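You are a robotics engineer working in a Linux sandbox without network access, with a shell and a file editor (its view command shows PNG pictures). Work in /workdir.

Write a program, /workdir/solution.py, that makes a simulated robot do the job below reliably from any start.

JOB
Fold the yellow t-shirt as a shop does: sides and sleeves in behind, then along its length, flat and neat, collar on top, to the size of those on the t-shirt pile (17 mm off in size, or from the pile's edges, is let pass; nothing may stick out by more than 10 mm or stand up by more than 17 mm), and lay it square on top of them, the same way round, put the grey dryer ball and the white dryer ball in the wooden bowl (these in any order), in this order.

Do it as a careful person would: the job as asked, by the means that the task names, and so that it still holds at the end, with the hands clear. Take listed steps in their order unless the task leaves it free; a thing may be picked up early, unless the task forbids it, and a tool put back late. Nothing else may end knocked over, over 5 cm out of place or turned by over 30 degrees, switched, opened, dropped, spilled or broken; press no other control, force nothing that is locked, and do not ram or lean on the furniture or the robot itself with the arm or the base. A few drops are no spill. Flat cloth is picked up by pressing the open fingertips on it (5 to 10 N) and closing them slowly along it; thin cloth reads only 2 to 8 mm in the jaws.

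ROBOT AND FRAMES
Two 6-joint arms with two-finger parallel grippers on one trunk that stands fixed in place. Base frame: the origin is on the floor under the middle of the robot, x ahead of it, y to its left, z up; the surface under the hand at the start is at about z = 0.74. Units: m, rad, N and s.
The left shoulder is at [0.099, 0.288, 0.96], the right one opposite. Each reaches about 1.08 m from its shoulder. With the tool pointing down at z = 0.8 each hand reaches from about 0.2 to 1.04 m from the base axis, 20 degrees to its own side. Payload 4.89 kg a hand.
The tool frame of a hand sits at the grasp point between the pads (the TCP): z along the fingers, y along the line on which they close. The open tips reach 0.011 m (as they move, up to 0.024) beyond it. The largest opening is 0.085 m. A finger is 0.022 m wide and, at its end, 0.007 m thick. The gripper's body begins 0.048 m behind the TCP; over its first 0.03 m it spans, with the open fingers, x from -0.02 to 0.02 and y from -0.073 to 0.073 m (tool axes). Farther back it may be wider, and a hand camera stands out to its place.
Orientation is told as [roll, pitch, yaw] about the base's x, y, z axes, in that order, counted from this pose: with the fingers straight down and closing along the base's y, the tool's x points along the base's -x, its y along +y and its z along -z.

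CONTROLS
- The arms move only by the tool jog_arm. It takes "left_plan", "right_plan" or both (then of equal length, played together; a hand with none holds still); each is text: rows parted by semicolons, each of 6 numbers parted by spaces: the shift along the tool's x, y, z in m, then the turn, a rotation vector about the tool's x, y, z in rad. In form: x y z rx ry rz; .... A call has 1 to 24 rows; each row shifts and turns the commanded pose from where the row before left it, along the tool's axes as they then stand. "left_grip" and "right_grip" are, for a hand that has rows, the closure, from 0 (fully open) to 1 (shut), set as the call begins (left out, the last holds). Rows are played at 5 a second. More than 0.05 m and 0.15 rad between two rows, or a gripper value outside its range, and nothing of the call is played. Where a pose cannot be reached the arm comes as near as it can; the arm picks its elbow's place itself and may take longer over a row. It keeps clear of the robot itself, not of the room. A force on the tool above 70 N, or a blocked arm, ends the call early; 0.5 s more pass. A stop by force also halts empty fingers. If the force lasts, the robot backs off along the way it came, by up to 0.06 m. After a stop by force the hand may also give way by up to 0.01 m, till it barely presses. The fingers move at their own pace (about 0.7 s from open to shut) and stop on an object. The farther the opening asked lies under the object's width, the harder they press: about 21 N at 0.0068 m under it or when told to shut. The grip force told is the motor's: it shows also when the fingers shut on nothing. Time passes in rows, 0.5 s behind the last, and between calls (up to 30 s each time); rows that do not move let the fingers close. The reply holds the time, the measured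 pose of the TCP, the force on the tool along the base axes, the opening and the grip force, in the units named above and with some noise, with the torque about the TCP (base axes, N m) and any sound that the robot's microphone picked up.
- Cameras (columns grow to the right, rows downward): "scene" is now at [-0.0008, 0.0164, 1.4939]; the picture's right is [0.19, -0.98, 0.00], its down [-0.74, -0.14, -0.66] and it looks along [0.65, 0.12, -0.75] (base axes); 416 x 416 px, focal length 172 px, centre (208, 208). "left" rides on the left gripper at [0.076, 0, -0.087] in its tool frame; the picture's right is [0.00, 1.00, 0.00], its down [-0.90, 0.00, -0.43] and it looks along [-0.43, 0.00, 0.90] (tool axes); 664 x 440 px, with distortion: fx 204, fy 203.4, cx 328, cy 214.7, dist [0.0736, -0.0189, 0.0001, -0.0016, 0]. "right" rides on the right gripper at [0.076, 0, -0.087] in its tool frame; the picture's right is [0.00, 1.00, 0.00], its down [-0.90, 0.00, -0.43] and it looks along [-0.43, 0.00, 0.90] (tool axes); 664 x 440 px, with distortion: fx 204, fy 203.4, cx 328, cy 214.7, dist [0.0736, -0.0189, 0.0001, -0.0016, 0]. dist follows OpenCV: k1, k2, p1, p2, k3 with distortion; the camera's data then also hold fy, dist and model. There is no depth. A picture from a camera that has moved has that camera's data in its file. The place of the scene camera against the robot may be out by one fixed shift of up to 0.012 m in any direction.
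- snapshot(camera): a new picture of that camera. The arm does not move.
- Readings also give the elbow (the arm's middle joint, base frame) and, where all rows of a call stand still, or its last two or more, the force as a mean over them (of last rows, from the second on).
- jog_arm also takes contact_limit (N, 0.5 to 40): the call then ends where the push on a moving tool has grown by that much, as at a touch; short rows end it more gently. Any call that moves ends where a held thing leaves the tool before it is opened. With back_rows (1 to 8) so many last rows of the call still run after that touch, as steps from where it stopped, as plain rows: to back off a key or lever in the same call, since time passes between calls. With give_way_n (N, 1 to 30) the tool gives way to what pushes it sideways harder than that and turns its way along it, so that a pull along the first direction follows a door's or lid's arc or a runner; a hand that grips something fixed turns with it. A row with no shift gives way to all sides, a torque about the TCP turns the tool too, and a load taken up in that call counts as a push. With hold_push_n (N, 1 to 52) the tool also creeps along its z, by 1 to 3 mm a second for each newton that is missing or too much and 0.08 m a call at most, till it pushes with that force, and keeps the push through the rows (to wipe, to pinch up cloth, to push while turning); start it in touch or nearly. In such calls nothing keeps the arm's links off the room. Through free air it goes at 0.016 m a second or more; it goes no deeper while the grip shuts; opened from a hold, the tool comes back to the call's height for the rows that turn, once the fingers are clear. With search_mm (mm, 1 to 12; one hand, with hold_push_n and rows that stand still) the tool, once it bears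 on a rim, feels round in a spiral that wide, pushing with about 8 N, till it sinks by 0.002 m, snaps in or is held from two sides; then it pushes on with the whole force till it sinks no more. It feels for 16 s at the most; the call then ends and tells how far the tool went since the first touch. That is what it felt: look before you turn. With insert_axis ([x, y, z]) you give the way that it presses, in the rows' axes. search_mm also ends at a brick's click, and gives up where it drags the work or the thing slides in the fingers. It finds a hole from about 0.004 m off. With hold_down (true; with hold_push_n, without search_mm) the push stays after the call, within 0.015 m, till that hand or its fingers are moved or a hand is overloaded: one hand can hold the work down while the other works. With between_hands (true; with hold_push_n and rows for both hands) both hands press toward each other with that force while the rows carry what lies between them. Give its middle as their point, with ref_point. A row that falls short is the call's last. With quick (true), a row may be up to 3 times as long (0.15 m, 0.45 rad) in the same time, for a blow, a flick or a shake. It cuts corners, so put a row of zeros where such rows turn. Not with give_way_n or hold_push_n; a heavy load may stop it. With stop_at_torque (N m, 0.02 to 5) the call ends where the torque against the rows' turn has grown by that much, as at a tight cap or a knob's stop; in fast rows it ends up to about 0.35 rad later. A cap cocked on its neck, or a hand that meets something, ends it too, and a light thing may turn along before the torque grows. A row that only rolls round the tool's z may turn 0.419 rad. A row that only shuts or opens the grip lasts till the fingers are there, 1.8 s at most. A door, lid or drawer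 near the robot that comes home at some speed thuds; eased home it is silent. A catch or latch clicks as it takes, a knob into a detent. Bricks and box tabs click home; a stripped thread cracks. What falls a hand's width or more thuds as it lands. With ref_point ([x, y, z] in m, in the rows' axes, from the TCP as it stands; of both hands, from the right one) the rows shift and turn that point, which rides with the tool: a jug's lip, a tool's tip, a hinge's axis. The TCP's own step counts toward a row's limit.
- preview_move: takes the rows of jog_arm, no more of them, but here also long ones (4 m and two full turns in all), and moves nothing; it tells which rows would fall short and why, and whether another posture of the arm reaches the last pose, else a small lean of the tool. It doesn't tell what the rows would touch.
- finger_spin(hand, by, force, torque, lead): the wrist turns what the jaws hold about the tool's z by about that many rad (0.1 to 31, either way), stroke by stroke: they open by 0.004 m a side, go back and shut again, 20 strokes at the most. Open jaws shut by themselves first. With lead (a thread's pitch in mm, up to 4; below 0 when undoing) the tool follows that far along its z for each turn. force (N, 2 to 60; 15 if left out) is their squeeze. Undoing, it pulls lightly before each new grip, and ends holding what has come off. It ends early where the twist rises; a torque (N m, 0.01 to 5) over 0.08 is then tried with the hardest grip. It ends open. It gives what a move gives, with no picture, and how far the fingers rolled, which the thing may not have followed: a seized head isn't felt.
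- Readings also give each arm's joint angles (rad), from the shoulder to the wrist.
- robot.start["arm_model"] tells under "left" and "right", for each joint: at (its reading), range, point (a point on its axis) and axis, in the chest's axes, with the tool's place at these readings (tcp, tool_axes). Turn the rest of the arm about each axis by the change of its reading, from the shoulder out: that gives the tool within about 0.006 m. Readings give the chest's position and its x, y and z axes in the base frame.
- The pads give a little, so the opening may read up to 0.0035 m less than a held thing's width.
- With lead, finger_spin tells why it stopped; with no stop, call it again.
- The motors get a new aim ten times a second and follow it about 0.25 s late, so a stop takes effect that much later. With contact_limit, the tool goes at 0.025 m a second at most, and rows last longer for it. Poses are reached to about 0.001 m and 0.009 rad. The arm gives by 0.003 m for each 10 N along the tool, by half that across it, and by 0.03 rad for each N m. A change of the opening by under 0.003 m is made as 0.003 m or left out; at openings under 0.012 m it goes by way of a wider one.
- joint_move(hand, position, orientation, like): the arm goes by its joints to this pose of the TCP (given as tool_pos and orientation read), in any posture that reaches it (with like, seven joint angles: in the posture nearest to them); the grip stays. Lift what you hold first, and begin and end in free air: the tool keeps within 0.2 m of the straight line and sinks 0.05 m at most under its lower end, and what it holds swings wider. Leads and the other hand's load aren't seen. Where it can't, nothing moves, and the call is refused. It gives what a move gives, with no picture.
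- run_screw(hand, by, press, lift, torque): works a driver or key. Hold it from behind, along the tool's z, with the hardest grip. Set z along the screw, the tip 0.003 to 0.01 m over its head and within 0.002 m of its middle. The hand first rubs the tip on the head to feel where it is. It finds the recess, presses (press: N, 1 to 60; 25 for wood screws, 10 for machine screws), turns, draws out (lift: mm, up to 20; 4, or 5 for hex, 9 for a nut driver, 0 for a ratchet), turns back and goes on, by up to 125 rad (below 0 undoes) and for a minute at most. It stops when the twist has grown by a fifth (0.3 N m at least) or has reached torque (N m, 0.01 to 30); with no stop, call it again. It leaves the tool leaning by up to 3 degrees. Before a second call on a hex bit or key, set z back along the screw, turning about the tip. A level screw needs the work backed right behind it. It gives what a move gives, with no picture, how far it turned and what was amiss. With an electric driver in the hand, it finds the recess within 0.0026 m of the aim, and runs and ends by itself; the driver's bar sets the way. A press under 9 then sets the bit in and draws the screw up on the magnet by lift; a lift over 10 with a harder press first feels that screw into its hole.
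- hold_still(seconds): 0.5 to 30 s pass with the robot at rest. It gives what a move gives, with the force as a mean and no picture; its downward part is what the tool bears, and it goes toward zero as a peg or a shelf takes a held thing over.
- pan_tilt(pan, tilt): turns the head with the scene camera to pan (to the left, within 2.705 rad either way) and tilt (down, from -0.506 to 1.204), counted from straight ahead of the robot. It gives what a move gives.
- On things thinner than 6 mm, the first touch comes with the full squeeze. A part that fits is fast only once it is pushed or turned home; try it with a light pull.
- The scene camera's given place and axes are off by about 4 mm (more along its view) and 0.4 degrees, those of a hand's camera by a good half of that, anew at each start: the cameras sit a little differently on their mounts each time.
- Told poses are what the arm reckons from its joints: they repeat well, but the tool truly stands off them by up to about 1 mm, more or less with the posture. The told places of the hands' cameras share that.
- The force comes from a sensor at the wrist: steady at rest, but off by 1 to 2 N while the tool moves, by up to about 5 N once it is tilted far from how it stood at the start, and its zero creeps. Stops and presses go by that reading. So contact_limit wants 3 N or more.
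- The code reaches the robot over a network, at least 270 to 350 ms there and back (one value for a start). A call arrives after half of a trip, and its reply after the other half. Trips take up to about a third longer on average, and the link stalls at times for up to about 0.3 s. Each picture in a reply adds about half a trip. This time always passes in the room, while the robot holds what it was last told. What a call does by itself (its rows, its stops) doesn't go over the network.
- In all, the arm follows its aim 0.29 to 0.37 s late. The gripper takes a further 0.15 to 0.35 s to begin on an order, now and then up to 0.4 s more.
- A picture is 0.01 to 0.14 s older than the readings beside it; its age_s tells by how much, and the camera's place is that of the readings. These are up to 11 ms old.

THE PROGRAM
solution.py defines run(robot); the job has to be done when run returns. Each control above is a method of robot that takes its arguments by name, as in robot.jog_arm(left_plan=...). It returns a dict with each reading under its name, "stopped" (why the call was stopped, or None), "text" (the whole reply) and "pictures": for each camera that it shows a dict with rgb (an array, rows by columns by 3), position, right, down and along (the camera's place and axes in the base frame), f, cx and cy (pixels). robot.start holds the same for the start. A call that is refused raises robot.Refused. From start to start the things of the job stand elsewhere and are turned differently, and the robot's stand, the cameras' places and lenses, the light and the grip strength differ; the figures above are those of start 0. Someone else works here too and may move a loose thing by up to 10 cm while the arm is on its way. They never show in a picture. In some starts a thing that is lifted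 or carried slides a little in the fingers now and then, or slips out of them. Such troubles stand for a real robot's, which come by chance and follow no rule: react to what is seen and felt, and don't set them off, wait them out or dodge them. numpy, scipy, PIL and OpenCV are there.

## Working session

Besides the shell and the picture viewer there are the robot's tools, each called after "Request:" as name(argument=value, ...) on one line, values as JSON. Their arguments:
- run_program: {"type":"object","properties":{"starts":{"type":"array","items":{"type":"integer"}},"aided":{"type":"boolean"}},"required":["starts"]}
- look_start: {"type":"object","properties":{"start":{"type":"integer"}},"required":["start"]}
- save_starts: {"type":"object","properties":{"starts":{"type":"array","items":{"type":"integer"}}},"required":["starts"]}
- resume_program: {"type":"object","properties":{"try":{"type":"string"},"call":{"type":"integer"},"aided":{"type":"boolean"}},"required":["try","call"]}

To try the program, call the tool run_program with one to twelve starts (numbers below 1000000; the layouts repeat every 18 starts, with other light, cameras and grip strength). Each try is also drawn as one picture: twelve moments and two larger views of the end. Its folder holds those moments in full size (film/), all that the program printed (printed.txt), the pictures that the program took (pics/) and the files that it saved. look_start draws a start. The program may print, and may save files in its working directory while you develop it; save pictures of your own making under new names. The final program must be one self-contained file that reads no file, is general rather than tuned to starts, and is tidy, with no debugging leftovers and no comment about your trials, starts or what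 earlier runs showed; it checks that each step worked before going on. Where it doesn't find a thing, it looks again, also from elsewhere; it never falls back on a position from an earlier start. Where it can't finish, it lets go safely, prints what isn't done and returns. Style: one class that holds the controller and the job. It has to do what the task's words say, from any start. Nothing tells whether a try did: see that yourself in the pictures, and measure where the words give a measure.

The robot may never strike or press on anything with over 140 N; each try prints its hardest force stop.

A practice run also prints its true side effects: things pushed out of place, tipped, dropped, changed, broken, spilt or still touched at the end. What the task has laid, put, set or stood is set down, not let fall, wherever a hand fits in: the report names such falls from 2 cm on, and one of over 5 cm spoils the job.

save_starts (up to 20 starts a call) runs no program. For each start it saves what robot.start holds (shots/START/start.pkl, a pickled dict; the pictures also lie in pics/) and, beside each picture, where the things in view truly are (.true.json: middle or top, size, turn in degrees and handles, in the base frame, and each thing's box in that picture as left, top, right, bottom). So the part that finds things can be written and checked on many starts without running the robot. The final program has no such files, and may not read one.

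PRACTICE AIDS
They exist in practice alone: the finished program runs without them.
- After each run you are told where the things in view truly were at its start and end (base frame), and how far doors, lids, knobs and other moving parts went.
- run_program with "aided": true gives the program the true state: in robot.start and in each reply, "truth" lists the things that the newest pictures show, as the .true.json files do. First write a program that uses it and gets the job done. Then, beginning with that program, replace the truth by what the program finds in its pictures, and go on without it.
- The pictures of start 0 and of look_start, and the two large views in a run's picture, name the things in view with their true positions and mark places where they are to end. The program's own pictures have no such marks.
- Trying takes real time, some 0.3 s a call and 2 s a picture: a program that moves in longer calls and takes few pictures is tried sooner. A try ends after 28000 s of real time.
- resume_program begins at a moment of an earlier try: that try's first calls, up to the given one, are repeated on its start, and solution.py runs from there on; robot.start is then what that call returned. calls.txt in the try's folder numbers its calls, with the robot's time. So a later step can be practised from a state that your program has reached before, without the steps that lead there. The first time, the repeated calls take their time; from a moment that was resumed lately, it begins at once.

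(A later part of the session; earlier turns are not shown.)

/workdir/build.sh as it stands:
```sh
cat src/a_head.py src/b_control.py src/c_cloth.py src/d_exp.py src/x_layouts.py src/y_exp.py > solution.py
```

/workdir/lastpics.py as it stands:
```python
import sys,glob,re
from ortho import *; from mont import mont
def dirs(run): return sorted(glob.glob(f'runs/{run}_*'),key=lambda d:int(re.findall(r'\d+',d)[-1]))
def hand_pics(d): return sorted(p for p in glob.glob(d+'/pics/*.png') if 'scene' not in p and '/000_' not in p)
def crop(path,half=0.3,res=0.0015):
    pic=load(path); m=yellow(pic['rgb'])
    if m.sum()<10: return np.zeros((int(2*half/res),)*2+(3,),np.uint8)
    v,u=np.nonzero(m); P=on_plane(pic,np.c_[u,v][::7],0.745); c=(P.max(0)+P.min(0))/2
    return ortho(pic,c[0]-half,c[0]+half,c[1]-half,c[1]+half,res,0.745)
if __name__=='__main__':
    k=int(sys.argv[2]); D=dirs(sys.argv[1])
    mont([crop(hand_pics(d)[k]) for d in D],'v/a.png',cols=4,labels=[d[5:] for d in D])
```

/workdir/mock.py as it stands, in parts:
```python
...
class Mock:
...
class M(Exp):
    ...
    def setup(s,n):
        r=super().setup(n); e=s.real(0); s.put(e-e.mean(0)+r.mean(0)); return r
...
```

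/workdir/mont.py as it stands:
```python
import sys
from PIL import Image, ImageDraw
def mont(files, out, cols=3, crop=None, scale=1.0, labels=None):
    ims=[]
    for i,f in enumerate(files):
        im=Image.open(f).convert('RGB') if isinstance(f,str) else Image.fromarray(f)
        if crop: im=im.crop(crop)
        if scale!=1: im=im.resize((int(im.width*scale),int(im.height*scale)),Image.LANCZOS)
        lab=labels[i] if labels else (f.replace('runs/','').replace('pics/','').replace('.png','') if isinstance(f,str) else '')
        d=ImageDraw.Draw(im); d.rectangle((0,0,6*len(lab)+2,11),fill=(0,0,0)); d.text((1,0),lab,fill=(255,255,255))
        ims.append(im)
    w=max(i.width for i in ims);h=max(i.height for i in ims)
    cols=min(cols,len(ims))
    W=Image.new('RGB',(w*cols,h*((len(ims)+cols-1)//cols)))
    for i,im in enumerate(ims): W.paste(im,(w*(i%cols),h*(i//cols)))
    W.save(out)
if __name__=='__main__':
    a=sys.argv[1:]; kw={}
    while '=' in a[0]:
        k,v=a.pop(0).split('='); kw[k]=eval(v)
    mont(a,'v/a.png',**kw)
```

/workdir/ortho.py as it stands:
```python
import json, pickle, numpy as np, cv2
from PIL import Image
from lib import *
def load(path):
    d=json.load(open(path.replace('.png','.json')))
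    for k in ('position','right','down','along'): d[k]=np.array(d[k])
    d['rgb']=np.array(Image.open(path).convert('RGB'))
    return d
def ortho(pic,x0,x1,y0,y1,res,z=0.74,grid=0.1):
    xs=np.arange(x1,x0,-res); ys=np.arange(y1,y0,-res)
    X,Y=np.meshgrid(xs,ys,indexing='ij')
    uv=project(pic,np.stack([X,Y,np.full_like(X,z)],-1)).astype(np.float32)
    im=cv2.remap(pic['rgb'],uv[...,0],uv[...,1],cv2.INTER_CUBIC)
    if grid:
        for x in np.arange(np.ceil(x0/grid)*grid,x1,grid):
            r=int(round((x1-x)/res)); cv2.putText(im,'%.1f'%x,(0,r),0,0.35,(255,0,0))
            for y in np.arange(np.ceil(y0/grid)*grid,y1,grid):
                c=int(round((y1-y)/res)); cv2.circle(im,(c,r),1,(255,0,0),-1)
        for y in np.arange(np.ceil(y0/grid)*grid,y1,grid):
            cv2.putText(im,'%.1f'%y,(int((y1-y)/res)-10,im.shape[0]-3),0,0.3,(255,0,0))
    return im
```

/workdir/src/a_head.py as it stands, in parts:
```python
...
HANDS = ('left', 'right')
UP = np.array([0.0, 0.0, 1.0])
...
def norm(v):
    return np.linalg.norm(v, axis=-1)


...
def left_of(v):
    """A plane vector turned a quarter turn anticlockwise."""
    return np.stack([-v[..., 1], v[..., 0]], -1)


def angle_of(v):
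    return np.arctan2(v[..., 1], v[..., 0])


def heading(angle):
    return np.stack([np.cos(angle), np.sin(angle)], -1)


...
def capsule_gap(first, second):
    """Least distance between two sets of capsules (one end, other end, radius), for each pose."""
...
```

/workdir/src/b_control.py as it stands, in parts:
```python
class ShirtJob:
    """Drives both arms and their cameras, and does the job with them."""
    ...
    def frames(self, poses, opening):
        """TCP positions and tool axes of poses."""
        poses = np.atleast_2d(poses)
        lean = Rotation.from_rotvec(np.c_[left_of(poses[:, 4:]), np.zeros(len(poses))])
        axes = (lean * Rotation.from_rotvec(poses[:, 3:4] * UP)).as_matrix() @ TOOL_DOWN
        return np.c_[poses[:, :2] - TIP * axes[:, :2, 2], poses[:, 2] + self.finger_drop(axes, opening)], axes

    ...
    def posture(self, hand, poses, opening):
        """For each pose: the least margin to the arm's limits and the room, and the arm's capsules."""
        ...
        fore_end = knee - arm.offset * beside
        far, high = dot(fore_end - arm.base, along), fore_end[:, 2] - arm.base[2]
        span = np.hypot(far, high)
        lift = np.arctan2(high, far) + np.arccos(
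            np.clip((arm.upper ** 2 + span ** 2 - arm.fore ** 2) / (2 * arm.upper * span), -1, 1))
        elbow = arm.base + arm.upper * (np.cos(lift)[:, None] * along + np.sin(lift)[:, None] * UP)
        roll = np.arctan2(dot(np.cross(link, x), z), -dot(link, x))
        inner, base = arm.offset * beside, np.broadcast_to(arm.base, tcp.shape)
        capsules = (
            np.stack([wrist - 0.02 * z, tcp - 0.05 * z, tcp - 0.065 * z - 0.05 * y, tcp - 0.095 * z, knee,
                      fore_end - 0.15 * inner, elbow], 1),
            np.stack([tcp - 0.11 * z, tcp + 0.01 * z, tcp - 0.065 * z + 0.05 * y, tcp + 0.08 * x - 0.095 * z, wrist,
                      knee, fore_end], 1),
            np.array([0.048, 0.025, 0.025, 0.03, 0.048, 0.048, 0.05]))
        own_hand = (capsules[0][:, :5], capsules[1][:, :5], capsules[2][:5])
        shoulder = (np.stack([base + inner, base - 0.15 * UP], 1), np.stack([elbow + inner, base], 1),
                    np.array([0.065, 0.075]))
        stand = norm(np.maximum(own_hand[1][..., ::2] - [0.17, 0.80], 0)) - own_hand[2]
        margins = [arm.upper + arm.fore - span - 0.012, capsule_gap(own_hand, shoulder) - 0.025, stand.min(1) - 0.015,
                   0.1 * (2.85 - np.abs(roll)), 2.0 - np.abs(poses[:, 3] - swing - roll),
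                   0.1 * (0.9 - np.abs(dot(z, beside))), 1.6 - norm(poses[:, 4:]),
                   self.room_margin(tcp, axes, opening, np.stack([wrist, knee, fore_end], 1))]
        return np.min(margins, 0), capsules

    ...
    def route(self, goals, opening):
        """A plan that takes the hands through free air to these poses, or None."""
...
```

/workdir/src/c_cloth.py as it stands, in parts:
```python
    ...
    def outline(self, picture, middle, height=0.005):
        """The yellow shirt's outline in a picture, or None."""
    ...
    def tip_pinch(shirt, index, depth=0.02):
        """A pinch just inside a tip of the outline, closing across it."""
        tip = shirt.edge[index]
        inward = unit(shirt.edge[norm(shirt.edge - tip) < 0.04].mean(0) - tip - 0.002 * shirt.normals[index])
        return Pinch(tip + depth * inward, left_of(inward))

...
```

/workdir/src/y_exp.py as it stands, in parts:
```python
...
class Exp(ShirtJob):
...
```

View /workdir/v/a.png

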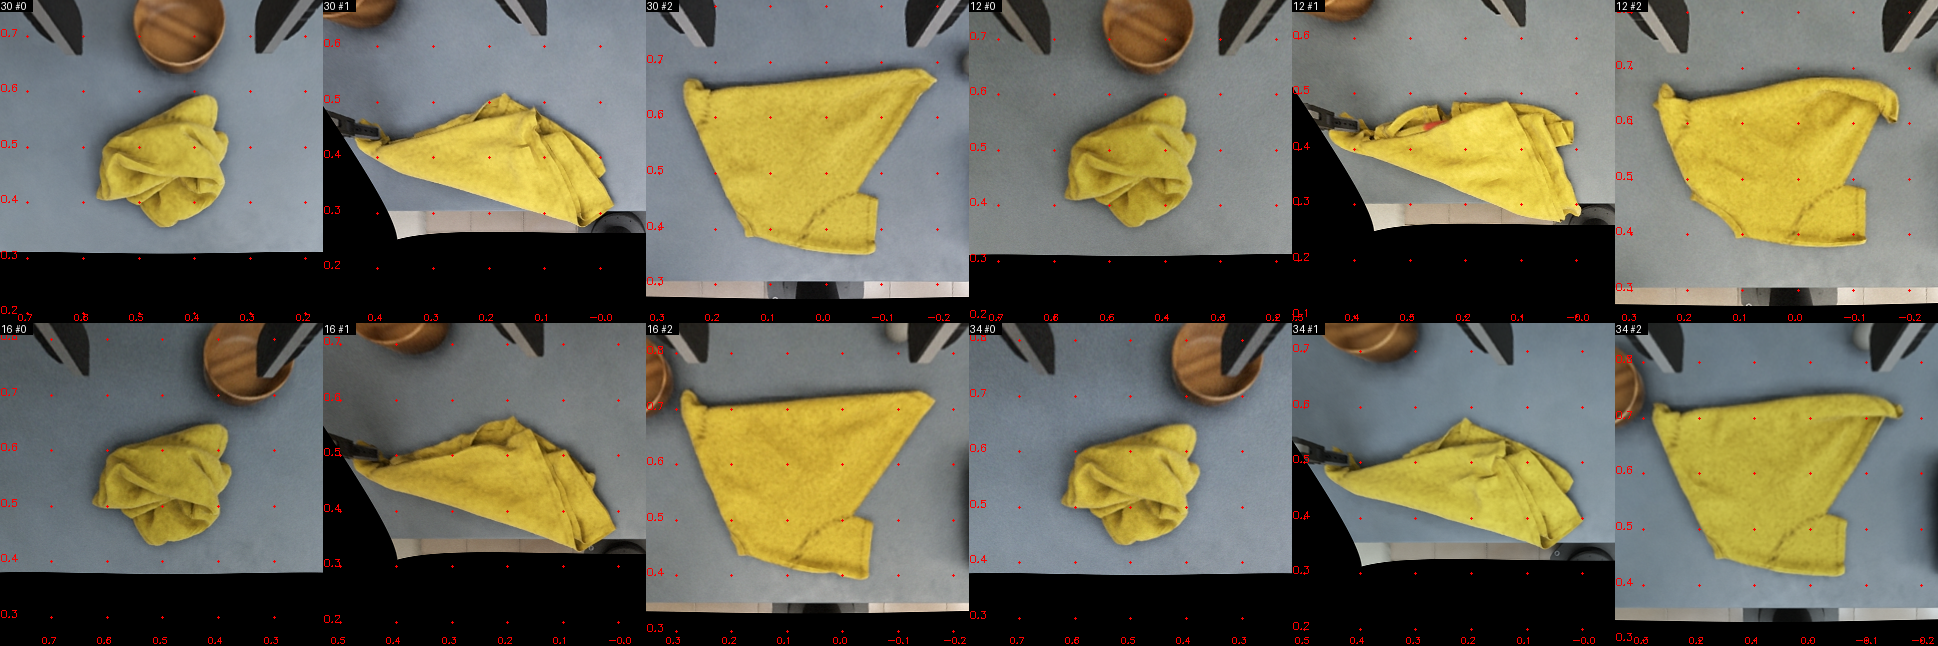

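```bash
cd /workdir; for s in 0 18 30 34 15 11 17 6 4; do echo -n "$s: "; grep -B4 -E "^fit (1\.|0\.9)" runs/011_start$s/log.txt | grep PIC | awk '{printf "%s ", $4}'; echo; done
cat > dbg.py <<'E'
import sys; sys.argv=['x','[]']
exec(open('mock.py').read().split("if __name__")[0])
for n in (30,0,15,11):
    c=M(Mock(n)); c.out=open('/dev/null','w'); r=Exp.setup(c,n)
    sh=c.outline(load(hand_pics(f'runs/011_start{n}')[0]),r.mean(0))
    corners,ways=c.corners(sh.edge)
    for i in corners[np.argsort(-(sh.edge[corners]@[0.8,-0.6]))][:2]:
        p=c.tip_pinch(sh,i); print(n,np.round(sh.edge[i],3),np.round(p.across,2),[np.round(c.posture('right',[np.r_[p.point,0.74,angle_of(p.across)-np.pi/2+f,l*left_of(p.across)] for l in (-0.4,0,0.4)],0.04)[0],3).tolist() for f in (0,-np.pi)])
for L,R in (([0.689, 0.282, 1.125, -3.029, -0.0, -0.544],[0.348, 0.244, 1.125, -0.301, -0.0, -0.196]),([0.678, 0.322, 1.123, -3.014, 0.117, -0.561],[0.361, 0.273, 1.124, -0.691, -0.084, -0.146]),([0.678, 0.322, 1.079, -3.012, 0.116, -0.563],[0.362, 0.273, 1.123, -0.69, -0.087, -0.146])):
    a=c.posture('left',np.array(L),0)[1]; b=c.posture('right',np.array(R),0)[1]
    G=np.array([[capsule_gap((a[0][:,[i]],a[1][:,[i]],a[2][[i]]),(b[0][:,[j]],b[1][:,[j]],b[2][[j]]))[0] for j in range(7)] for i in range(7)])
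    print(G.min(),np.unravel_index(G.argmin(),G.shape),np.round(a[0][0,6],3),np.round(b[0][0,4],3),np.round(b[1][0,4],3), c.arms['left'].offset,c.arms['right'].offset)
E
python3 dbg.py
```

```text
0: 0.775 
18: 0.772 0.768 
30: 0.766 0.765 
34: 0.777 0.785 0.794 
15: 0.765 0.773 
11: 0.772 0.772 
17: 0.766 0.768 0.769 0.769 
6: 0.774 0.772 0.769 
4: 0.771 0.766 0.765 0.766 
30 [0.585 0.367] [-0.7  -0.72] [[-4.269, -4.283, -4.287], [-4.269, -4.283, -4.287]]
30 [0.515 0.343] [-1.   -0.09] [[-4.243, -4.283, -4.242], [-4.243, -4.283, -4.242]]
0 [0.595 0.333] [-0.83 -0.55] [[-4.256, -4.283, -4.272], [-4.256, -4.283, -4.272]]
0 [0.527 0.315] [-1.   -0.03] [[-4.244, -4.283, -4.242], [-4.244, -4.283, -4.242]]
15 [0.598 0.39 ] [-0.44 -0.9 ] [[-4.296, -4.283, -4.311], [-4.296, -4.283, -4.311]]
15 [0.531 0.355] [-0.98 -0.22] [[-4.242, -4.283, -4.245], [-4.242, -4.283, -4.245]]
11 [0.691 0.272] [-0.75 -0.66] [[-4.275, -4.283, -4.294], [-4.275, -4.283, -4.294]]
11 [0.624 0.249] [-1.   -0.05] [[-4.242, -4.283, -4.245], [-4.242, -4.283, -4.245]]
0.053015787548201326 (np.int64(6), np.int64(0)) [0.239 0.381 1.343] [0.289 0.113 1.372] [0.348 0.192 1.388] -0.13406404999999996 0.13397882999999997
0.033769430971778175 (np.int64(6), np.int64(0)) [0.247 0.39  1.341] [0.284 0.153 1.371] [0.339 0.234 1.388] -0.13406404999999996 0.13397882999999997
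0.031595834673575185 (np.int64(6), np.int64(0)) [0.245 0.39  1.341] [0.284 0.153 1.37 ] [0.339 0.234 1.387] -0.13406404999999996 0.13397882999999997
```

```bash
cd /workdir; python3 - <<'E'
from lastpics import *
L=[('30',5),('18',5),('4',5),('17',5),('6',5),('0',6)]
mont([crop(hand_pics(f'runs/011_start{s}')[k],0.26,0.0009) for s,k in L],'v/a.png',cols=3,labels=[s for s,k in L])
E
```

```text
(no output)
```

View /workdir/v/a.png

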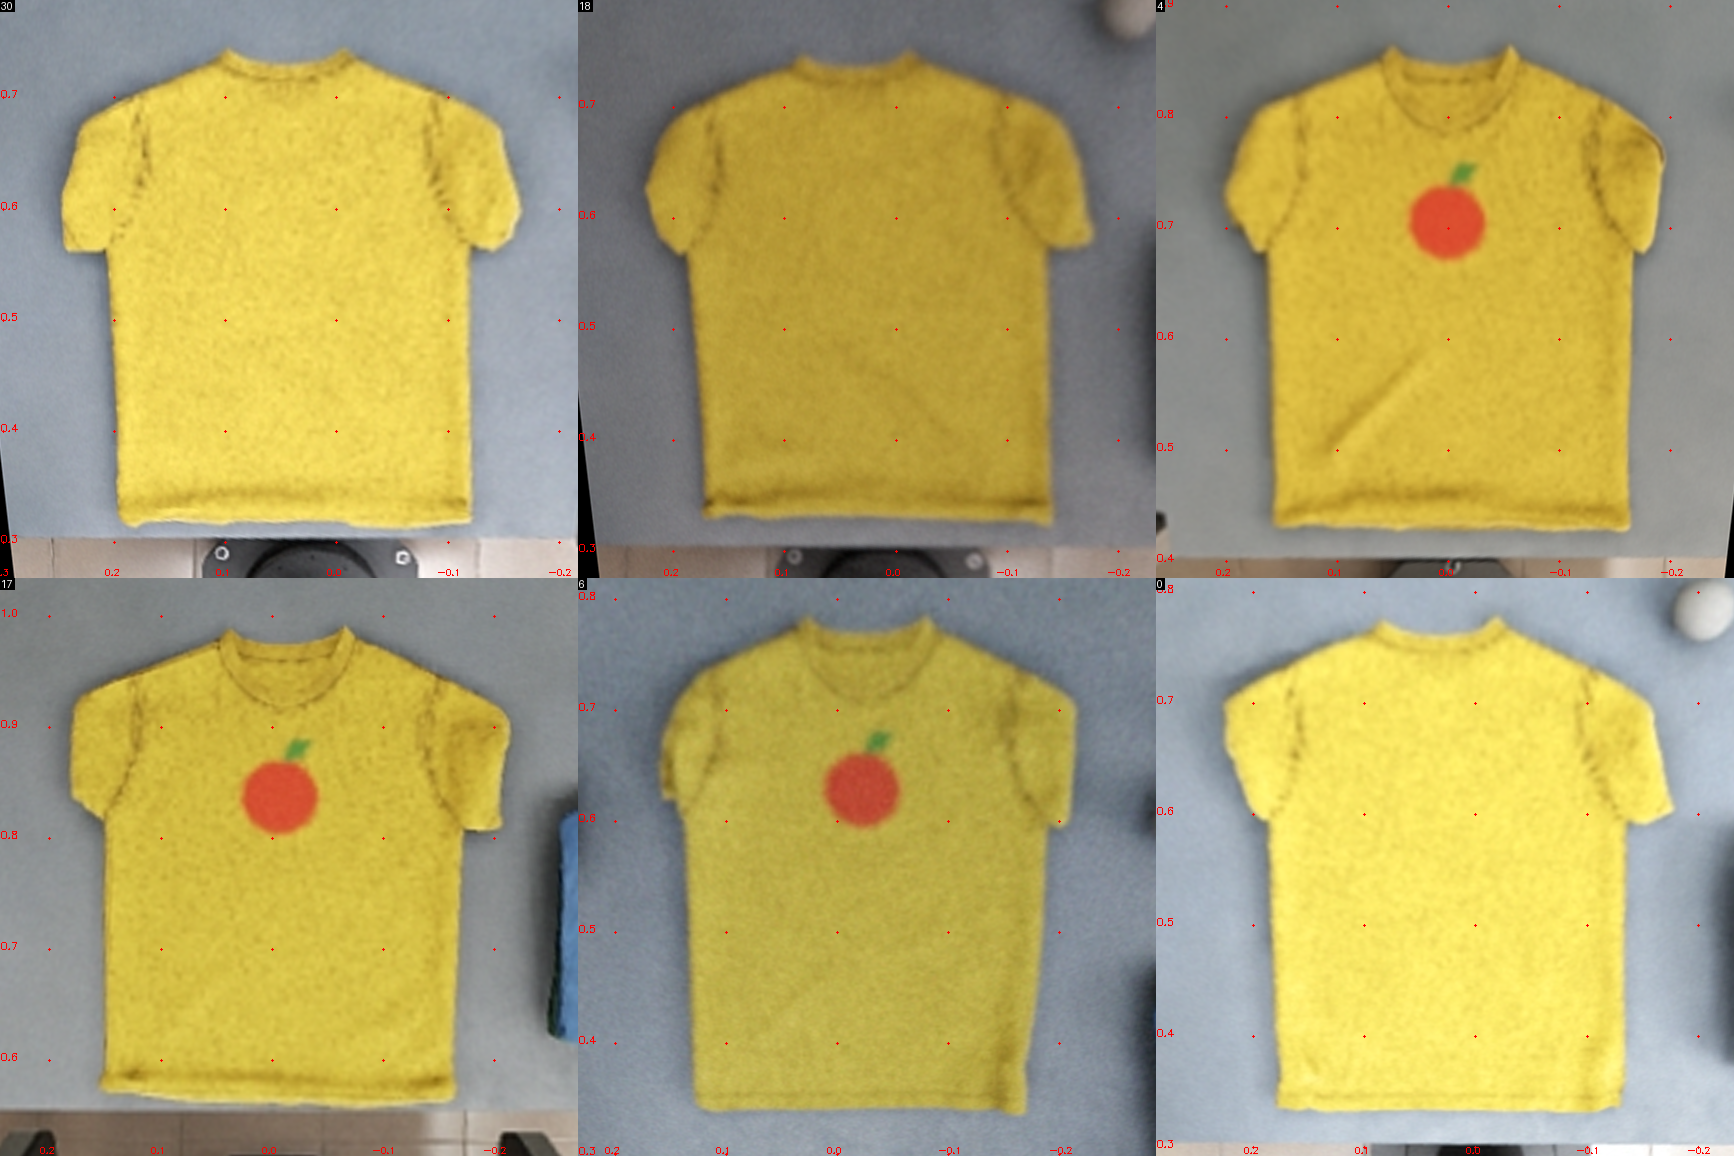

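```bash
cd /workdir; ls runs/011_start4/film runs/011_start4 | head -40; python3 - <<'E'
import cv2,glob,numpy as np
for s in (4,0,11):
    for f in sorted(glob.glob(f'runs/011_start{s}/film/*'))[-3:]: print(f,cv2.imread(f).shape if f.endswith('png') else '')
E
sed -i 's/np.r_\[p.point,0.74,angle_of(p.across)-np.pi\/2+f/np.r_[p.point,0.74,wrapped(angle_of(p.across)-np.pi\/2+f)/' dbg.py; python3 dbg.py | head -8
```

```text
runs/011_start4:
calls.txt
film
film.png
log.txt
pics
printed.txt
solution.py

runs/011_start4/film:
00_0s.png
01_12s.png
02_26s.png
03_38s.png
04_49s.png
05_60s.png
06_76s.png
07_89s.png
08_105s.png
09_119s.png
10_134s.png
11_148s.png
runs/011_start4/film/09_119s.png (400, 640, 3)
runs/011_start4/film/10_134s.png (400, 640, 3)
runs/011_start4/film/11_148s.png (400, 640, 3)
runs/011_start0/film/09_136s.png (400, 640, 3)
runs/011_start0/film/10_155s.png (400, 640, 3)
runs/011_start0/film/11_166s.png (400, 640, 3)
runs/011_start11/film/09_129s.png (400, 640, 3)
runs/011_start11/film/10_145s.png (400, 640, 3)
runs/011_start11/film/11_153s.png (400, 640, 3)
30 [0.585 0.367] [-0.7  -0.72] [[-0.063, -0.037, -0.021], [-0.063, -0.037, -0.021]]
30 [0.515 0.343] [-1.   -0.09] [[-0.085, 0.008, 0.028], [-0.085, 0.008, 0.028]]
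0 [0.595 0.333] [-0.83 -0.55] [[-0.063, -0.018, -0.023], [-0.063, -0.018, -0.023]]
0 [0.527 0.315] [-1.   -0.03] [[-0.068, 0.008, 0.023], [-0.068, 0.008, 0.023]]
15 [0.598 0.39 ] [-0.44 -0.9 ] [[-0.049, -0.056, -0.075], [-0.049, -0.056, -0.075]]
15 [0.531 0.355] [-0.98 -0.22] [[-0.092, -0.008, -0.0], [-0.092, -0.008, -0.0]]
11 [0.691 0.272] [-0.75 -0.66] [[-0.044, -0.025, -0.017], [-0.044, -0.025, -0.017]]
11 [0.624 0.249] [-1.   -0.05] [[-0.061, 0.015, 0.028], [-0.061, 0.015, 0.028]]
```

```bash
cd /workdir; python3 - <<'E'
import cv2,glob,numpy as np
from mont import mont
F=['runs/011_start4/film/11_148s.png','runs/011_start0/film/11_166s.png','runs/011_start4/film/08_105s.png','runs/011_start17/film/11_166s.png']
ims=[cv2.resize(cv2.imread(f)[...,::-1],None,fx=1.4,fy=1.4,interpolation=cv2.INTER_CUBIC) for f in F]
mont(ims,'v/a.png',cols=2,labels=F)
E
```

```text
(no output)
```

View /workdir/v/a.png

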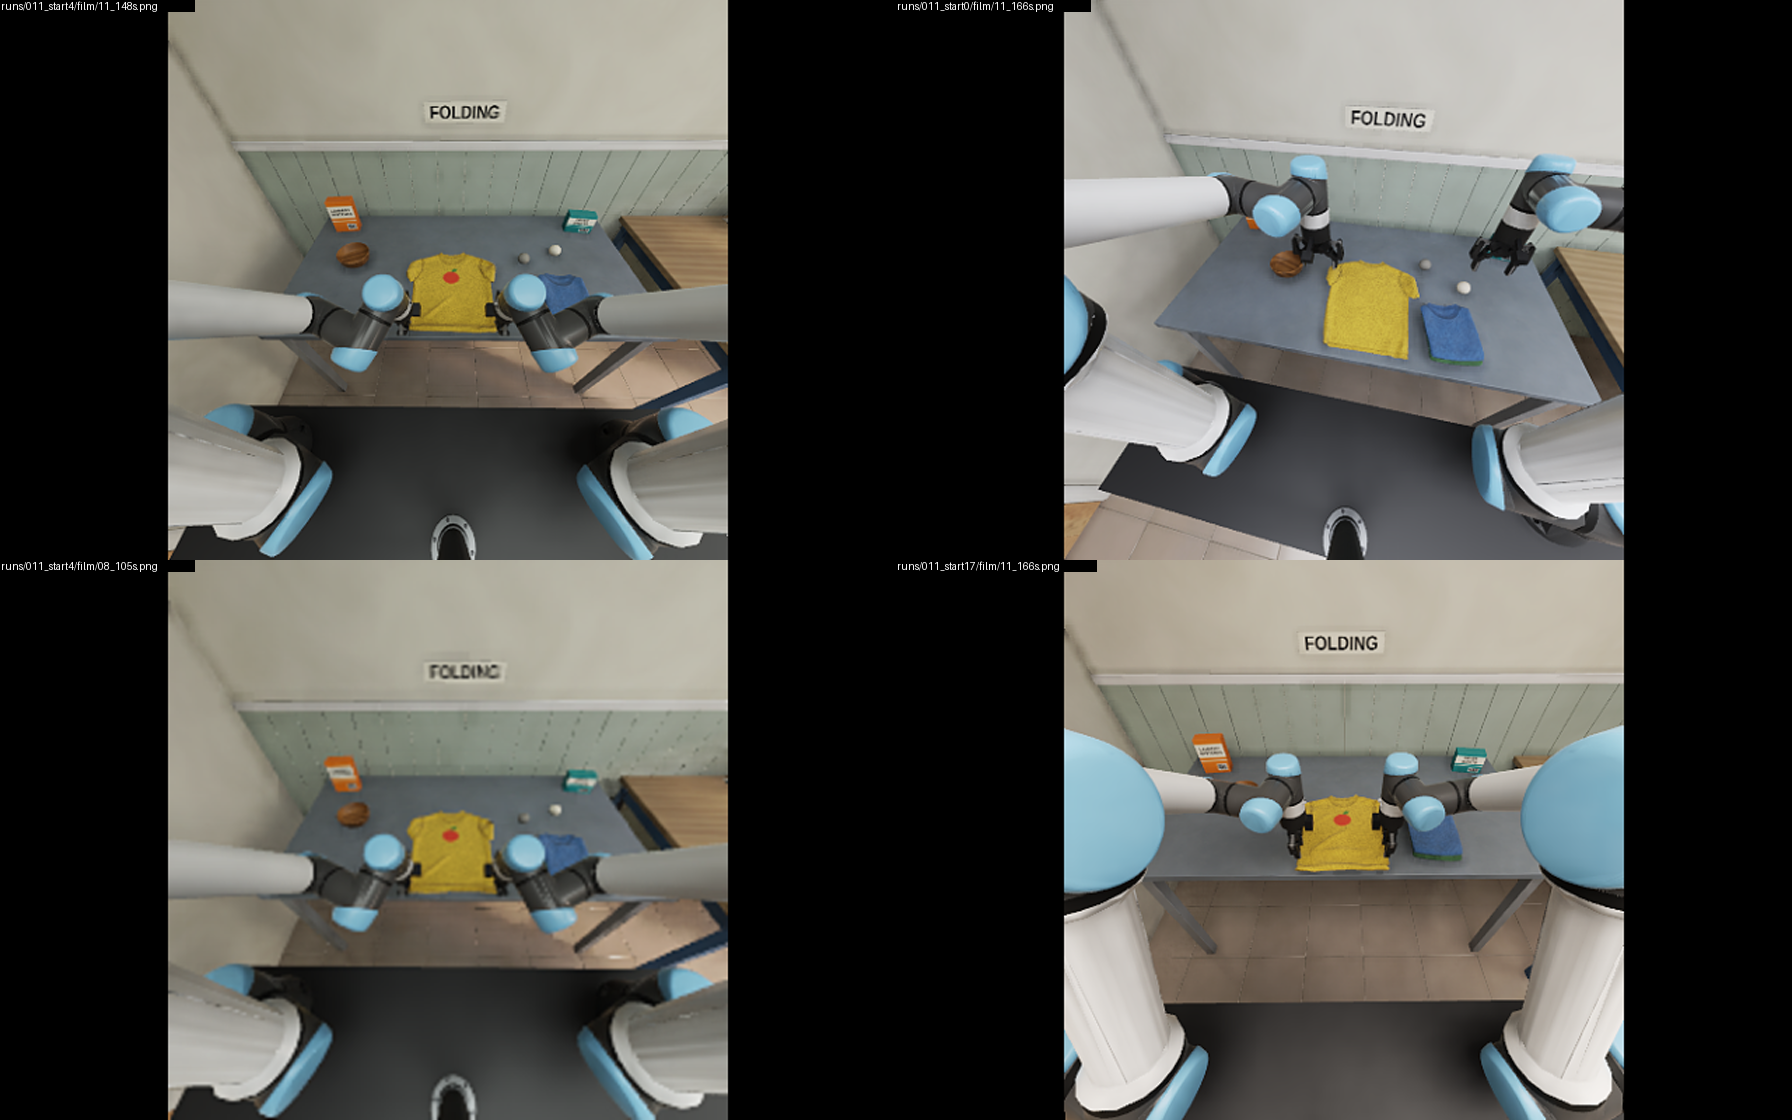

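```bash
cd /workdir; python3 - <<'E'
p='src/b_control.py'; s=open(p).read()
old=s[s.index("        capsules = (\n"):s.index("        stand = norm(")]
new='''        capsules = (
            np.stack([wrist - 0.02 * z, tcp - 0.05 * z, tcp - 0.065 * z - 0.05 * y, tcp - 0.095 * z, knee,
                      fore_end - 0.15 * inner, elbow, elbow, base + inner, base - 0.15 * UP], 1),
            np.stack([tcp - 0.11 * z, tcp + 0.01 * z, tcp - 0.065 * z + 0.05 * y, tcp + 0.08 * x - 0.095 * z, wrist,
                      knee, fore_end, elbow + 1.2 * inner, elbow + inner, base], 1),
            np.array([0.048, 0.025, 0.025, 0.03, 0.048, 0.048, 0.05, 0.065, 0.065, 0.075]))
        own_hand, shoulder = ([capsules[0][:, part], capsules[1][:, part], capsules[2][part]] for part in (slice(5), slice(8, 10)))
'''
s=s.replace(old,new); open(p,'w').write(s)
E
sh build.sh; sed -i 's/range(7)/range(10)/g' dbg.py; python3 dbg.py | tail -3
cat > src/p_probe.py <<'E'

import os, re, pickle, time
def run(robot):
    c = ShirtJob(robot); n = int(re.findall(r'\d+', os.getcwd())[-1]); rng = np.random.default_rng(n); data = []
    t0 = time.time()
    while len(data) < 130 and time.time()-t0 < 200:
        mid = np.array([rng.uniform(0.35, 0.7), rng.uniform(-0.45, 0.35)]); d = heading(rng.uniform(-0.5, np.pi+0.5)); z = 0.74+rng.choice([0.0, 0.05, 0.15, 0.3, 0.42])
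        turn = {h: np.r_[rng.uniform(-2.5, 2.5), rng.normal(0, 0.3, 2)] for h in HANDS}
        spans = np.arange(0.5, 0.06, -0.012)
        poses = {h: np.array([np.r_[mid+s*d*sp/2, z, turn[h]] for sp in spans]) for h, s in zip(HANDS, (1, -1))}
        (ml, cl), (mr, cr) = (c.posture(h, poses[h], 0.0) for h in HANDS)
        gap = capsule_gap(cl, cr)
        k = np.flatnonzero(gap < 0.06)
        if not len(k) or k[0] < 1: continue
        k = k[0]-1; sel = np.arange(k, min(k+15, len(spans)))
        if min(ml[sel].min(), mr[sel].min()) < 0.0 or gap[sel].min() > 0: continue
        way = c.route({h: poses[h][k] for h in HANDS}, 0.0)
        if not way: continue
        lines = {h: [c.aim[h]] for h in HANDS}
        for rows, _ in way:
            m = len(next(iter(rows.values())))
            for h in HANDS: lines[h].extend(rows.get(h, [lines[h][-1]]*m))
        m = len(lines['left']); idx = np.unique(np.linspace(0, m-1, 10).round().astype(int))[1:]
        args = {}; allp = {}
        for h in HANDS:
            allp[h] = P = np.vstack([np.array(lines[h])[idx], poses[h][sel[1:]]])
            tcp, axes = c.frames(P, 0.0)
            tcp, axes = np.vstack([c.frame[h][0], tcp]), np.concatenate([c.frame[h][1][None], axes]); back = axes[:-1].transpose(0, 2, 1)
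            args[h+'_plan'] = '; '.join(' '.join('%.5f' % v for v in row) for row in np.c_[(back@np.diff(tcp, axis=0)[..., None])[..., 0], Rotation.from_matrix(back@axes[1:]).as_rotvec()])
        try: r = robot.preview_move(**args)
        except robot.Refused as e: print(e); continue
        data.append((allp, len(idx), r['text']))
    pickle.dump(data, open('prev.pkl', 'wb'))
E
cat src/a_head.py src/b_control.py src/c_cloth.py src/p_probe.py > solution.py
```

```text
0.001534360961992151 (np.int64(8), np.int64(3)) [0.239 0.381 1.343] [0.289 0.113 1.372] [0.348 0.192 1.388] -0.13406404999999996 0.13397882999999997
-0.010965102967518195 (np.int64(7), np.int64(4)) [0.247 0.39  1.341] [0.284 0.153 1.371] [0.339 0.234 1.388] -0.13406404999999996 0.13397882999999997
-0.01035368021812337 (np.int64(7), np.int64(4)) [0.245 0.39  1.341] [0.284 0.153 1.37 ] [0.339 0.234 1.387] -0.13406404999999996 0.13397882999999997
```

Request:
run_program(starts=[0,1,2,3], aided=true)

```text
start 0: the program ran to its end; ended at 50 s after 130 calls; force stops 0; side effects: none; picture: runs/012_start0/film.png
truly, at the start (base frame, m): yellow t-shirt middle [0.494, 0.42, 0.766], its own corners (two of the hem, then the upper outer ends) [[0.513, 0.415, 0.741], [0.472, 0.468, 0.741], [0.446, 0.502, 0.745], [0.568, 0.355, 0.741]], the middle of its top edge [0.48, 0.534, 0.741], 24% lying open; grey dryer ball middle [0.778, -0.198, 0.765], turned -91.0 degrees; bowl top [0.662, 0.4, 0.746], turned -110.0 degrees; white dryer ball middle [0.672, -0.347, 0.765], turned -103.0 degrees; folded blue t-shirt middle [0.473, -0.317, 0.771], turned -90.0 degrees; wooden bowl middle [0.662, 0.4, 0.763], turned -110.0 degrees; folded green t-shirt middle [0.472, -0.326, 0.75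], turned -93.0 degrees
truly, at the end (base frame, m): yellow t-shirt middle [0.494, 0.42, 0.766], its own corners (two of the hem, then the upper outer ends) [[0.513, 0.415, 0.741], [0.472, 0.468, 0.741], [0.446, 0.502, 0.745], [0.568, 0.355, 0.741]], the middle of its top edge [0.48, 0.534, 0.741], 24% lying open; grey dryer ball middle [0.778, -0.198, 0.765], turned -91.0 degrees; bowl top [0.662, 0.4, 0.746], turned -110.0 degrees; white dryer ball middle [0.672, -0.347, 0.765], turned -103.0 degrees; folded blue t-shirt middle [0.473, -0.317, 0.771], turned -90.0 degrees; wooden bowl middle [0.662, 0.4, 0.763], turned -110.0 degrees; folded green t-shirt middle [0.472, -0.326, 0.75], turned -93.0 degrees

start 1: the program ran to its end; ended at 54 s after 130 calls; force stops 0; side effects: none; picture: runs/012_start1/film.png
truly, at the start (base frame, m): yellow t-shirt middle [0.354, 0.384, 0.766], its own corners (two of the hem, then the upper outer ends) [[0.369, 0.373, 0.741], [0.354, 0.438, 0.741], [0.345, 0.479, 0.745], [0.394, 0.294, 0.741]], the middle of its top edge [0.389, 0.494, 0.741], 23% lying open; grey dryer ball middle [0.479, -0.232, 0.765], turned -78.0 degrees; bowl top [0.628, 0.461, 0.746], turned -64.0 degrees; white dryer ball middle [0.608, -0.27, 0.765], turned -88.0 degrees; wooden bowl middle [0.628, 0.461, 0.763], turned -64.0 degrees
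truly, at the end (base frame, m): yellow t-shirt middle [0.354, 0.384, 0.766], its own corners (two of the hem, then the upper outer ends) [[0.369, 0.373, 0.741], [0.354, 0.438, 0.741], [0.345, 0.479, 0.745], [0.394, 0.294, 0.741]], the middle of its top edge [0.389, 0.494, 0.741], 23% lying open; grey dryer ball middle [0.479, -0.232, 0.765], turned -78.0 degrees; bowl top [0.628, 0.461, 0.746], turned -64.0 degrees; white dryer ball middle [0.608, -0.27, 0.765], turned -88.0 degrees; wooden bowl middle [0.628, 0.461, 0.763], turned -64.0 degrees

start 2: the program ran to its end; ended at 43 s after 130 calls; force stops 0; side effects: none; picture: runs/012_start2/film.png
truly, at the start (base frame, m): yellow t-shirt middle [0.611, 0.424, 0.766], its own corners (two of the hem, then the upper outer ends) [[0.629, 0.421, 0.741], [0.584, 0.47, 0.741], [0.555, 0.501, 0.745], [0.691, 0.366, 0.741]], the middle of its top edge [0.586, 0.536, 0.741], 24% lying open; grey dryer ball middle [0.925, -0.195, 0.765], turned -117.0 degrees; bowl top [0.843, 0.452, 0.746], turned -94.0 degrees; white dryer ball middle [0.864, -0.4, 0.765], turned -64.0 degrees; folded blue t-shirt middle [0.606, -0.427, 0.771], turned -84.0 degrees; folded green t-shirt middle [0.608, -0.432, 0.75], turned -87.0 degrees; wooden bowl middle [0.843, 0.452, 0.763], turned -94.0 degrees
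truly, at the end (base frame, m): yellow t-shirt middle [0.611, 0.424, 0.766], its own corners (two of the hem, then the upper outer ends) [[0.629, 0.421, 0.741], [0.584, 0.47, 0.741], [0.555, 0.501, 0.745], [0.691, 0.366, 0.741]], the middle of its top edge [0.586, 0.536, 0.741], 24% lying open; grey dryer ball middle [0.925, -0.195, 0.765], turned -117.0 degrees; bowl top [0.843, 0.452, 0.746], turned -94.0 degrees; white dryer ball middle [0.864, -0.4, 0.765], turned -64.0 degrees; folded blue t-shirt middle [0.606, -0.427, 0.771], turned -84.0 degrees; folded green t-shirt middle [0.608, -0.432, 0.75], turned -87.0 degrees; wooden bowl middle [0.843, 0.452, 0.763], turned -94.0 degrees

start 3: the program ran to its end; ended at 41 s after 130 calls; force stops 0; side effects: none; picture: runs/012_start3/film.png
truly, at the start (base frame, m): yellow t-shirt middle [0.321, 0.374, 0.766], its own corners (two of the hem, then the upper outer ends) [[0.339, 0.368, 0.741], [0.303, 0.424, 0.741], [0.28, 0.46, 0.745], [0.389, 0.303, 0.741]], the middle of its top edge [0.317, 0.489, 0.741], 24% lying open; grey dryer ball middle [0.693, -0.32, 0.765], turned -119.0 degrees; bowl top [0.542, 0.274, 0.746], turned -89.0 degrees; white dryer ball middle [0.641, -0.406, 0.765], turned -117.0 degrees; wooden bowl middle [0.542, 0.274, 0.763], turned -89.0 degrees; laundry whitener box middle [0.84, 0.55, 0.825], turned -84.0 degrees; folded blue t-shirt middle [0.379, -0.399, 0.771], turned -88.0 degrees
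truly, at the end (base frame, m): yellow t-shirt middle [0.321, 0.374, 0.766], its own corners (two of the hem, then the upper outer ends) [[0.339, 0.368, 0.741], [0.303, 0.424, 0.741], [0.28, 0.46, 0.745], [0.389, 0.303, 0.741]], the middle of its top edge [0.317, 0.489, 0.741], 24% lying open; grey dryer ball middle [0.693, -0.32, 0.765], turned -119.0 degrees; bowl top [0.542, 0.274, 0.746], turned -89.0 degrees; white dryer ball middle [0.641, -0.406, 0.765], turned -117.0 degrees; wooden bowl middle [0.542, 0.274, 0.763], turned -89.0 degrees; laundry whitener box middle [0.84, 0.55, 0.825], turned -84.0 degrees; folded blue t-shirt middle [0.379, -0.399, 0.771], turned -88.0 degrees
```

```bash
cd /workdir; python3 - <<'E'
import pickle
d=pickle.load(open('runs/012_start0/prev.pkl','rb'))
for x in d[:4]: print(x[1],len(x[0]['left']),x[2][:700],'\n')
E
```

```text
6 13 every row is in reach 

6 20 every row is in reach 

4 18 left hand would fall short: row 12 (row 12: the arm would meet the other arm; short by 0.005 m and 0.0 rad; no clear posture reaches the last pose from here; it does with the tool turned by [-0.506, -0.07, -0.105] rad about the base axes) 

7 21 every row is in reach 
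```

```bash
cd /workdir; cat > cal.py <<'E'
import pickle,re,sys
exec(open('solution.py').read())
class R: pass
out=[]
for n in range(4):
    r=R(); r.start=pickle.load(open(f'shots/{n}/start.pkl','rb')); c=ShirtJob(r)
    for P,m,t in pickle.load(open(f'runs/012_start{n}/prev.pkl','rb')):
        for h in HANDS:
            o=HANDS[h=='left']; mm=re.search(h+r' hand would fall short: rows? (\d+).*?\(row \d+: ([^;]*)',t)
            a=c.posture(h,P[h],0)[1]; b=c.posture(o,P[o],0)[1]; s=c.posture(o,np.tile(c.aim[o],(len(P[h]),1)),0)[1]
            g1,g2=capsule_gap(a,b),capsule_gap(a,s)
            if mm:
                k=int(mm.group(1))-1
                if 'other arm' in mm.group(2) and k>=m: out.append((1,g1[k],g2[k]))
            else: out.append((0,g1.min(),g2.min()))
out=np.array(out)
for f in (0,1): print(f,(out[:,0]==f).sum(),np.round(np.percentile(out[out[:,0]==f][:,1:],[0,5,25,50,75,95,100],axis=0).T,3))
E
python3 cal.py
```

```text
0 939 [[-0.096 -0.087 -0.058 -0.041 -0.024 -0.006 -0.   ]
 [-0.096 -0.057  0.088  0.214  0.328  0.37   0.391]]
1 101 [[-0.076 -0.046 -0.033 -0.02  -0.016  0.001  0.006]
 [-0.088 -0.057  0.073  0.182  0.3    0.395  0.438]]
```

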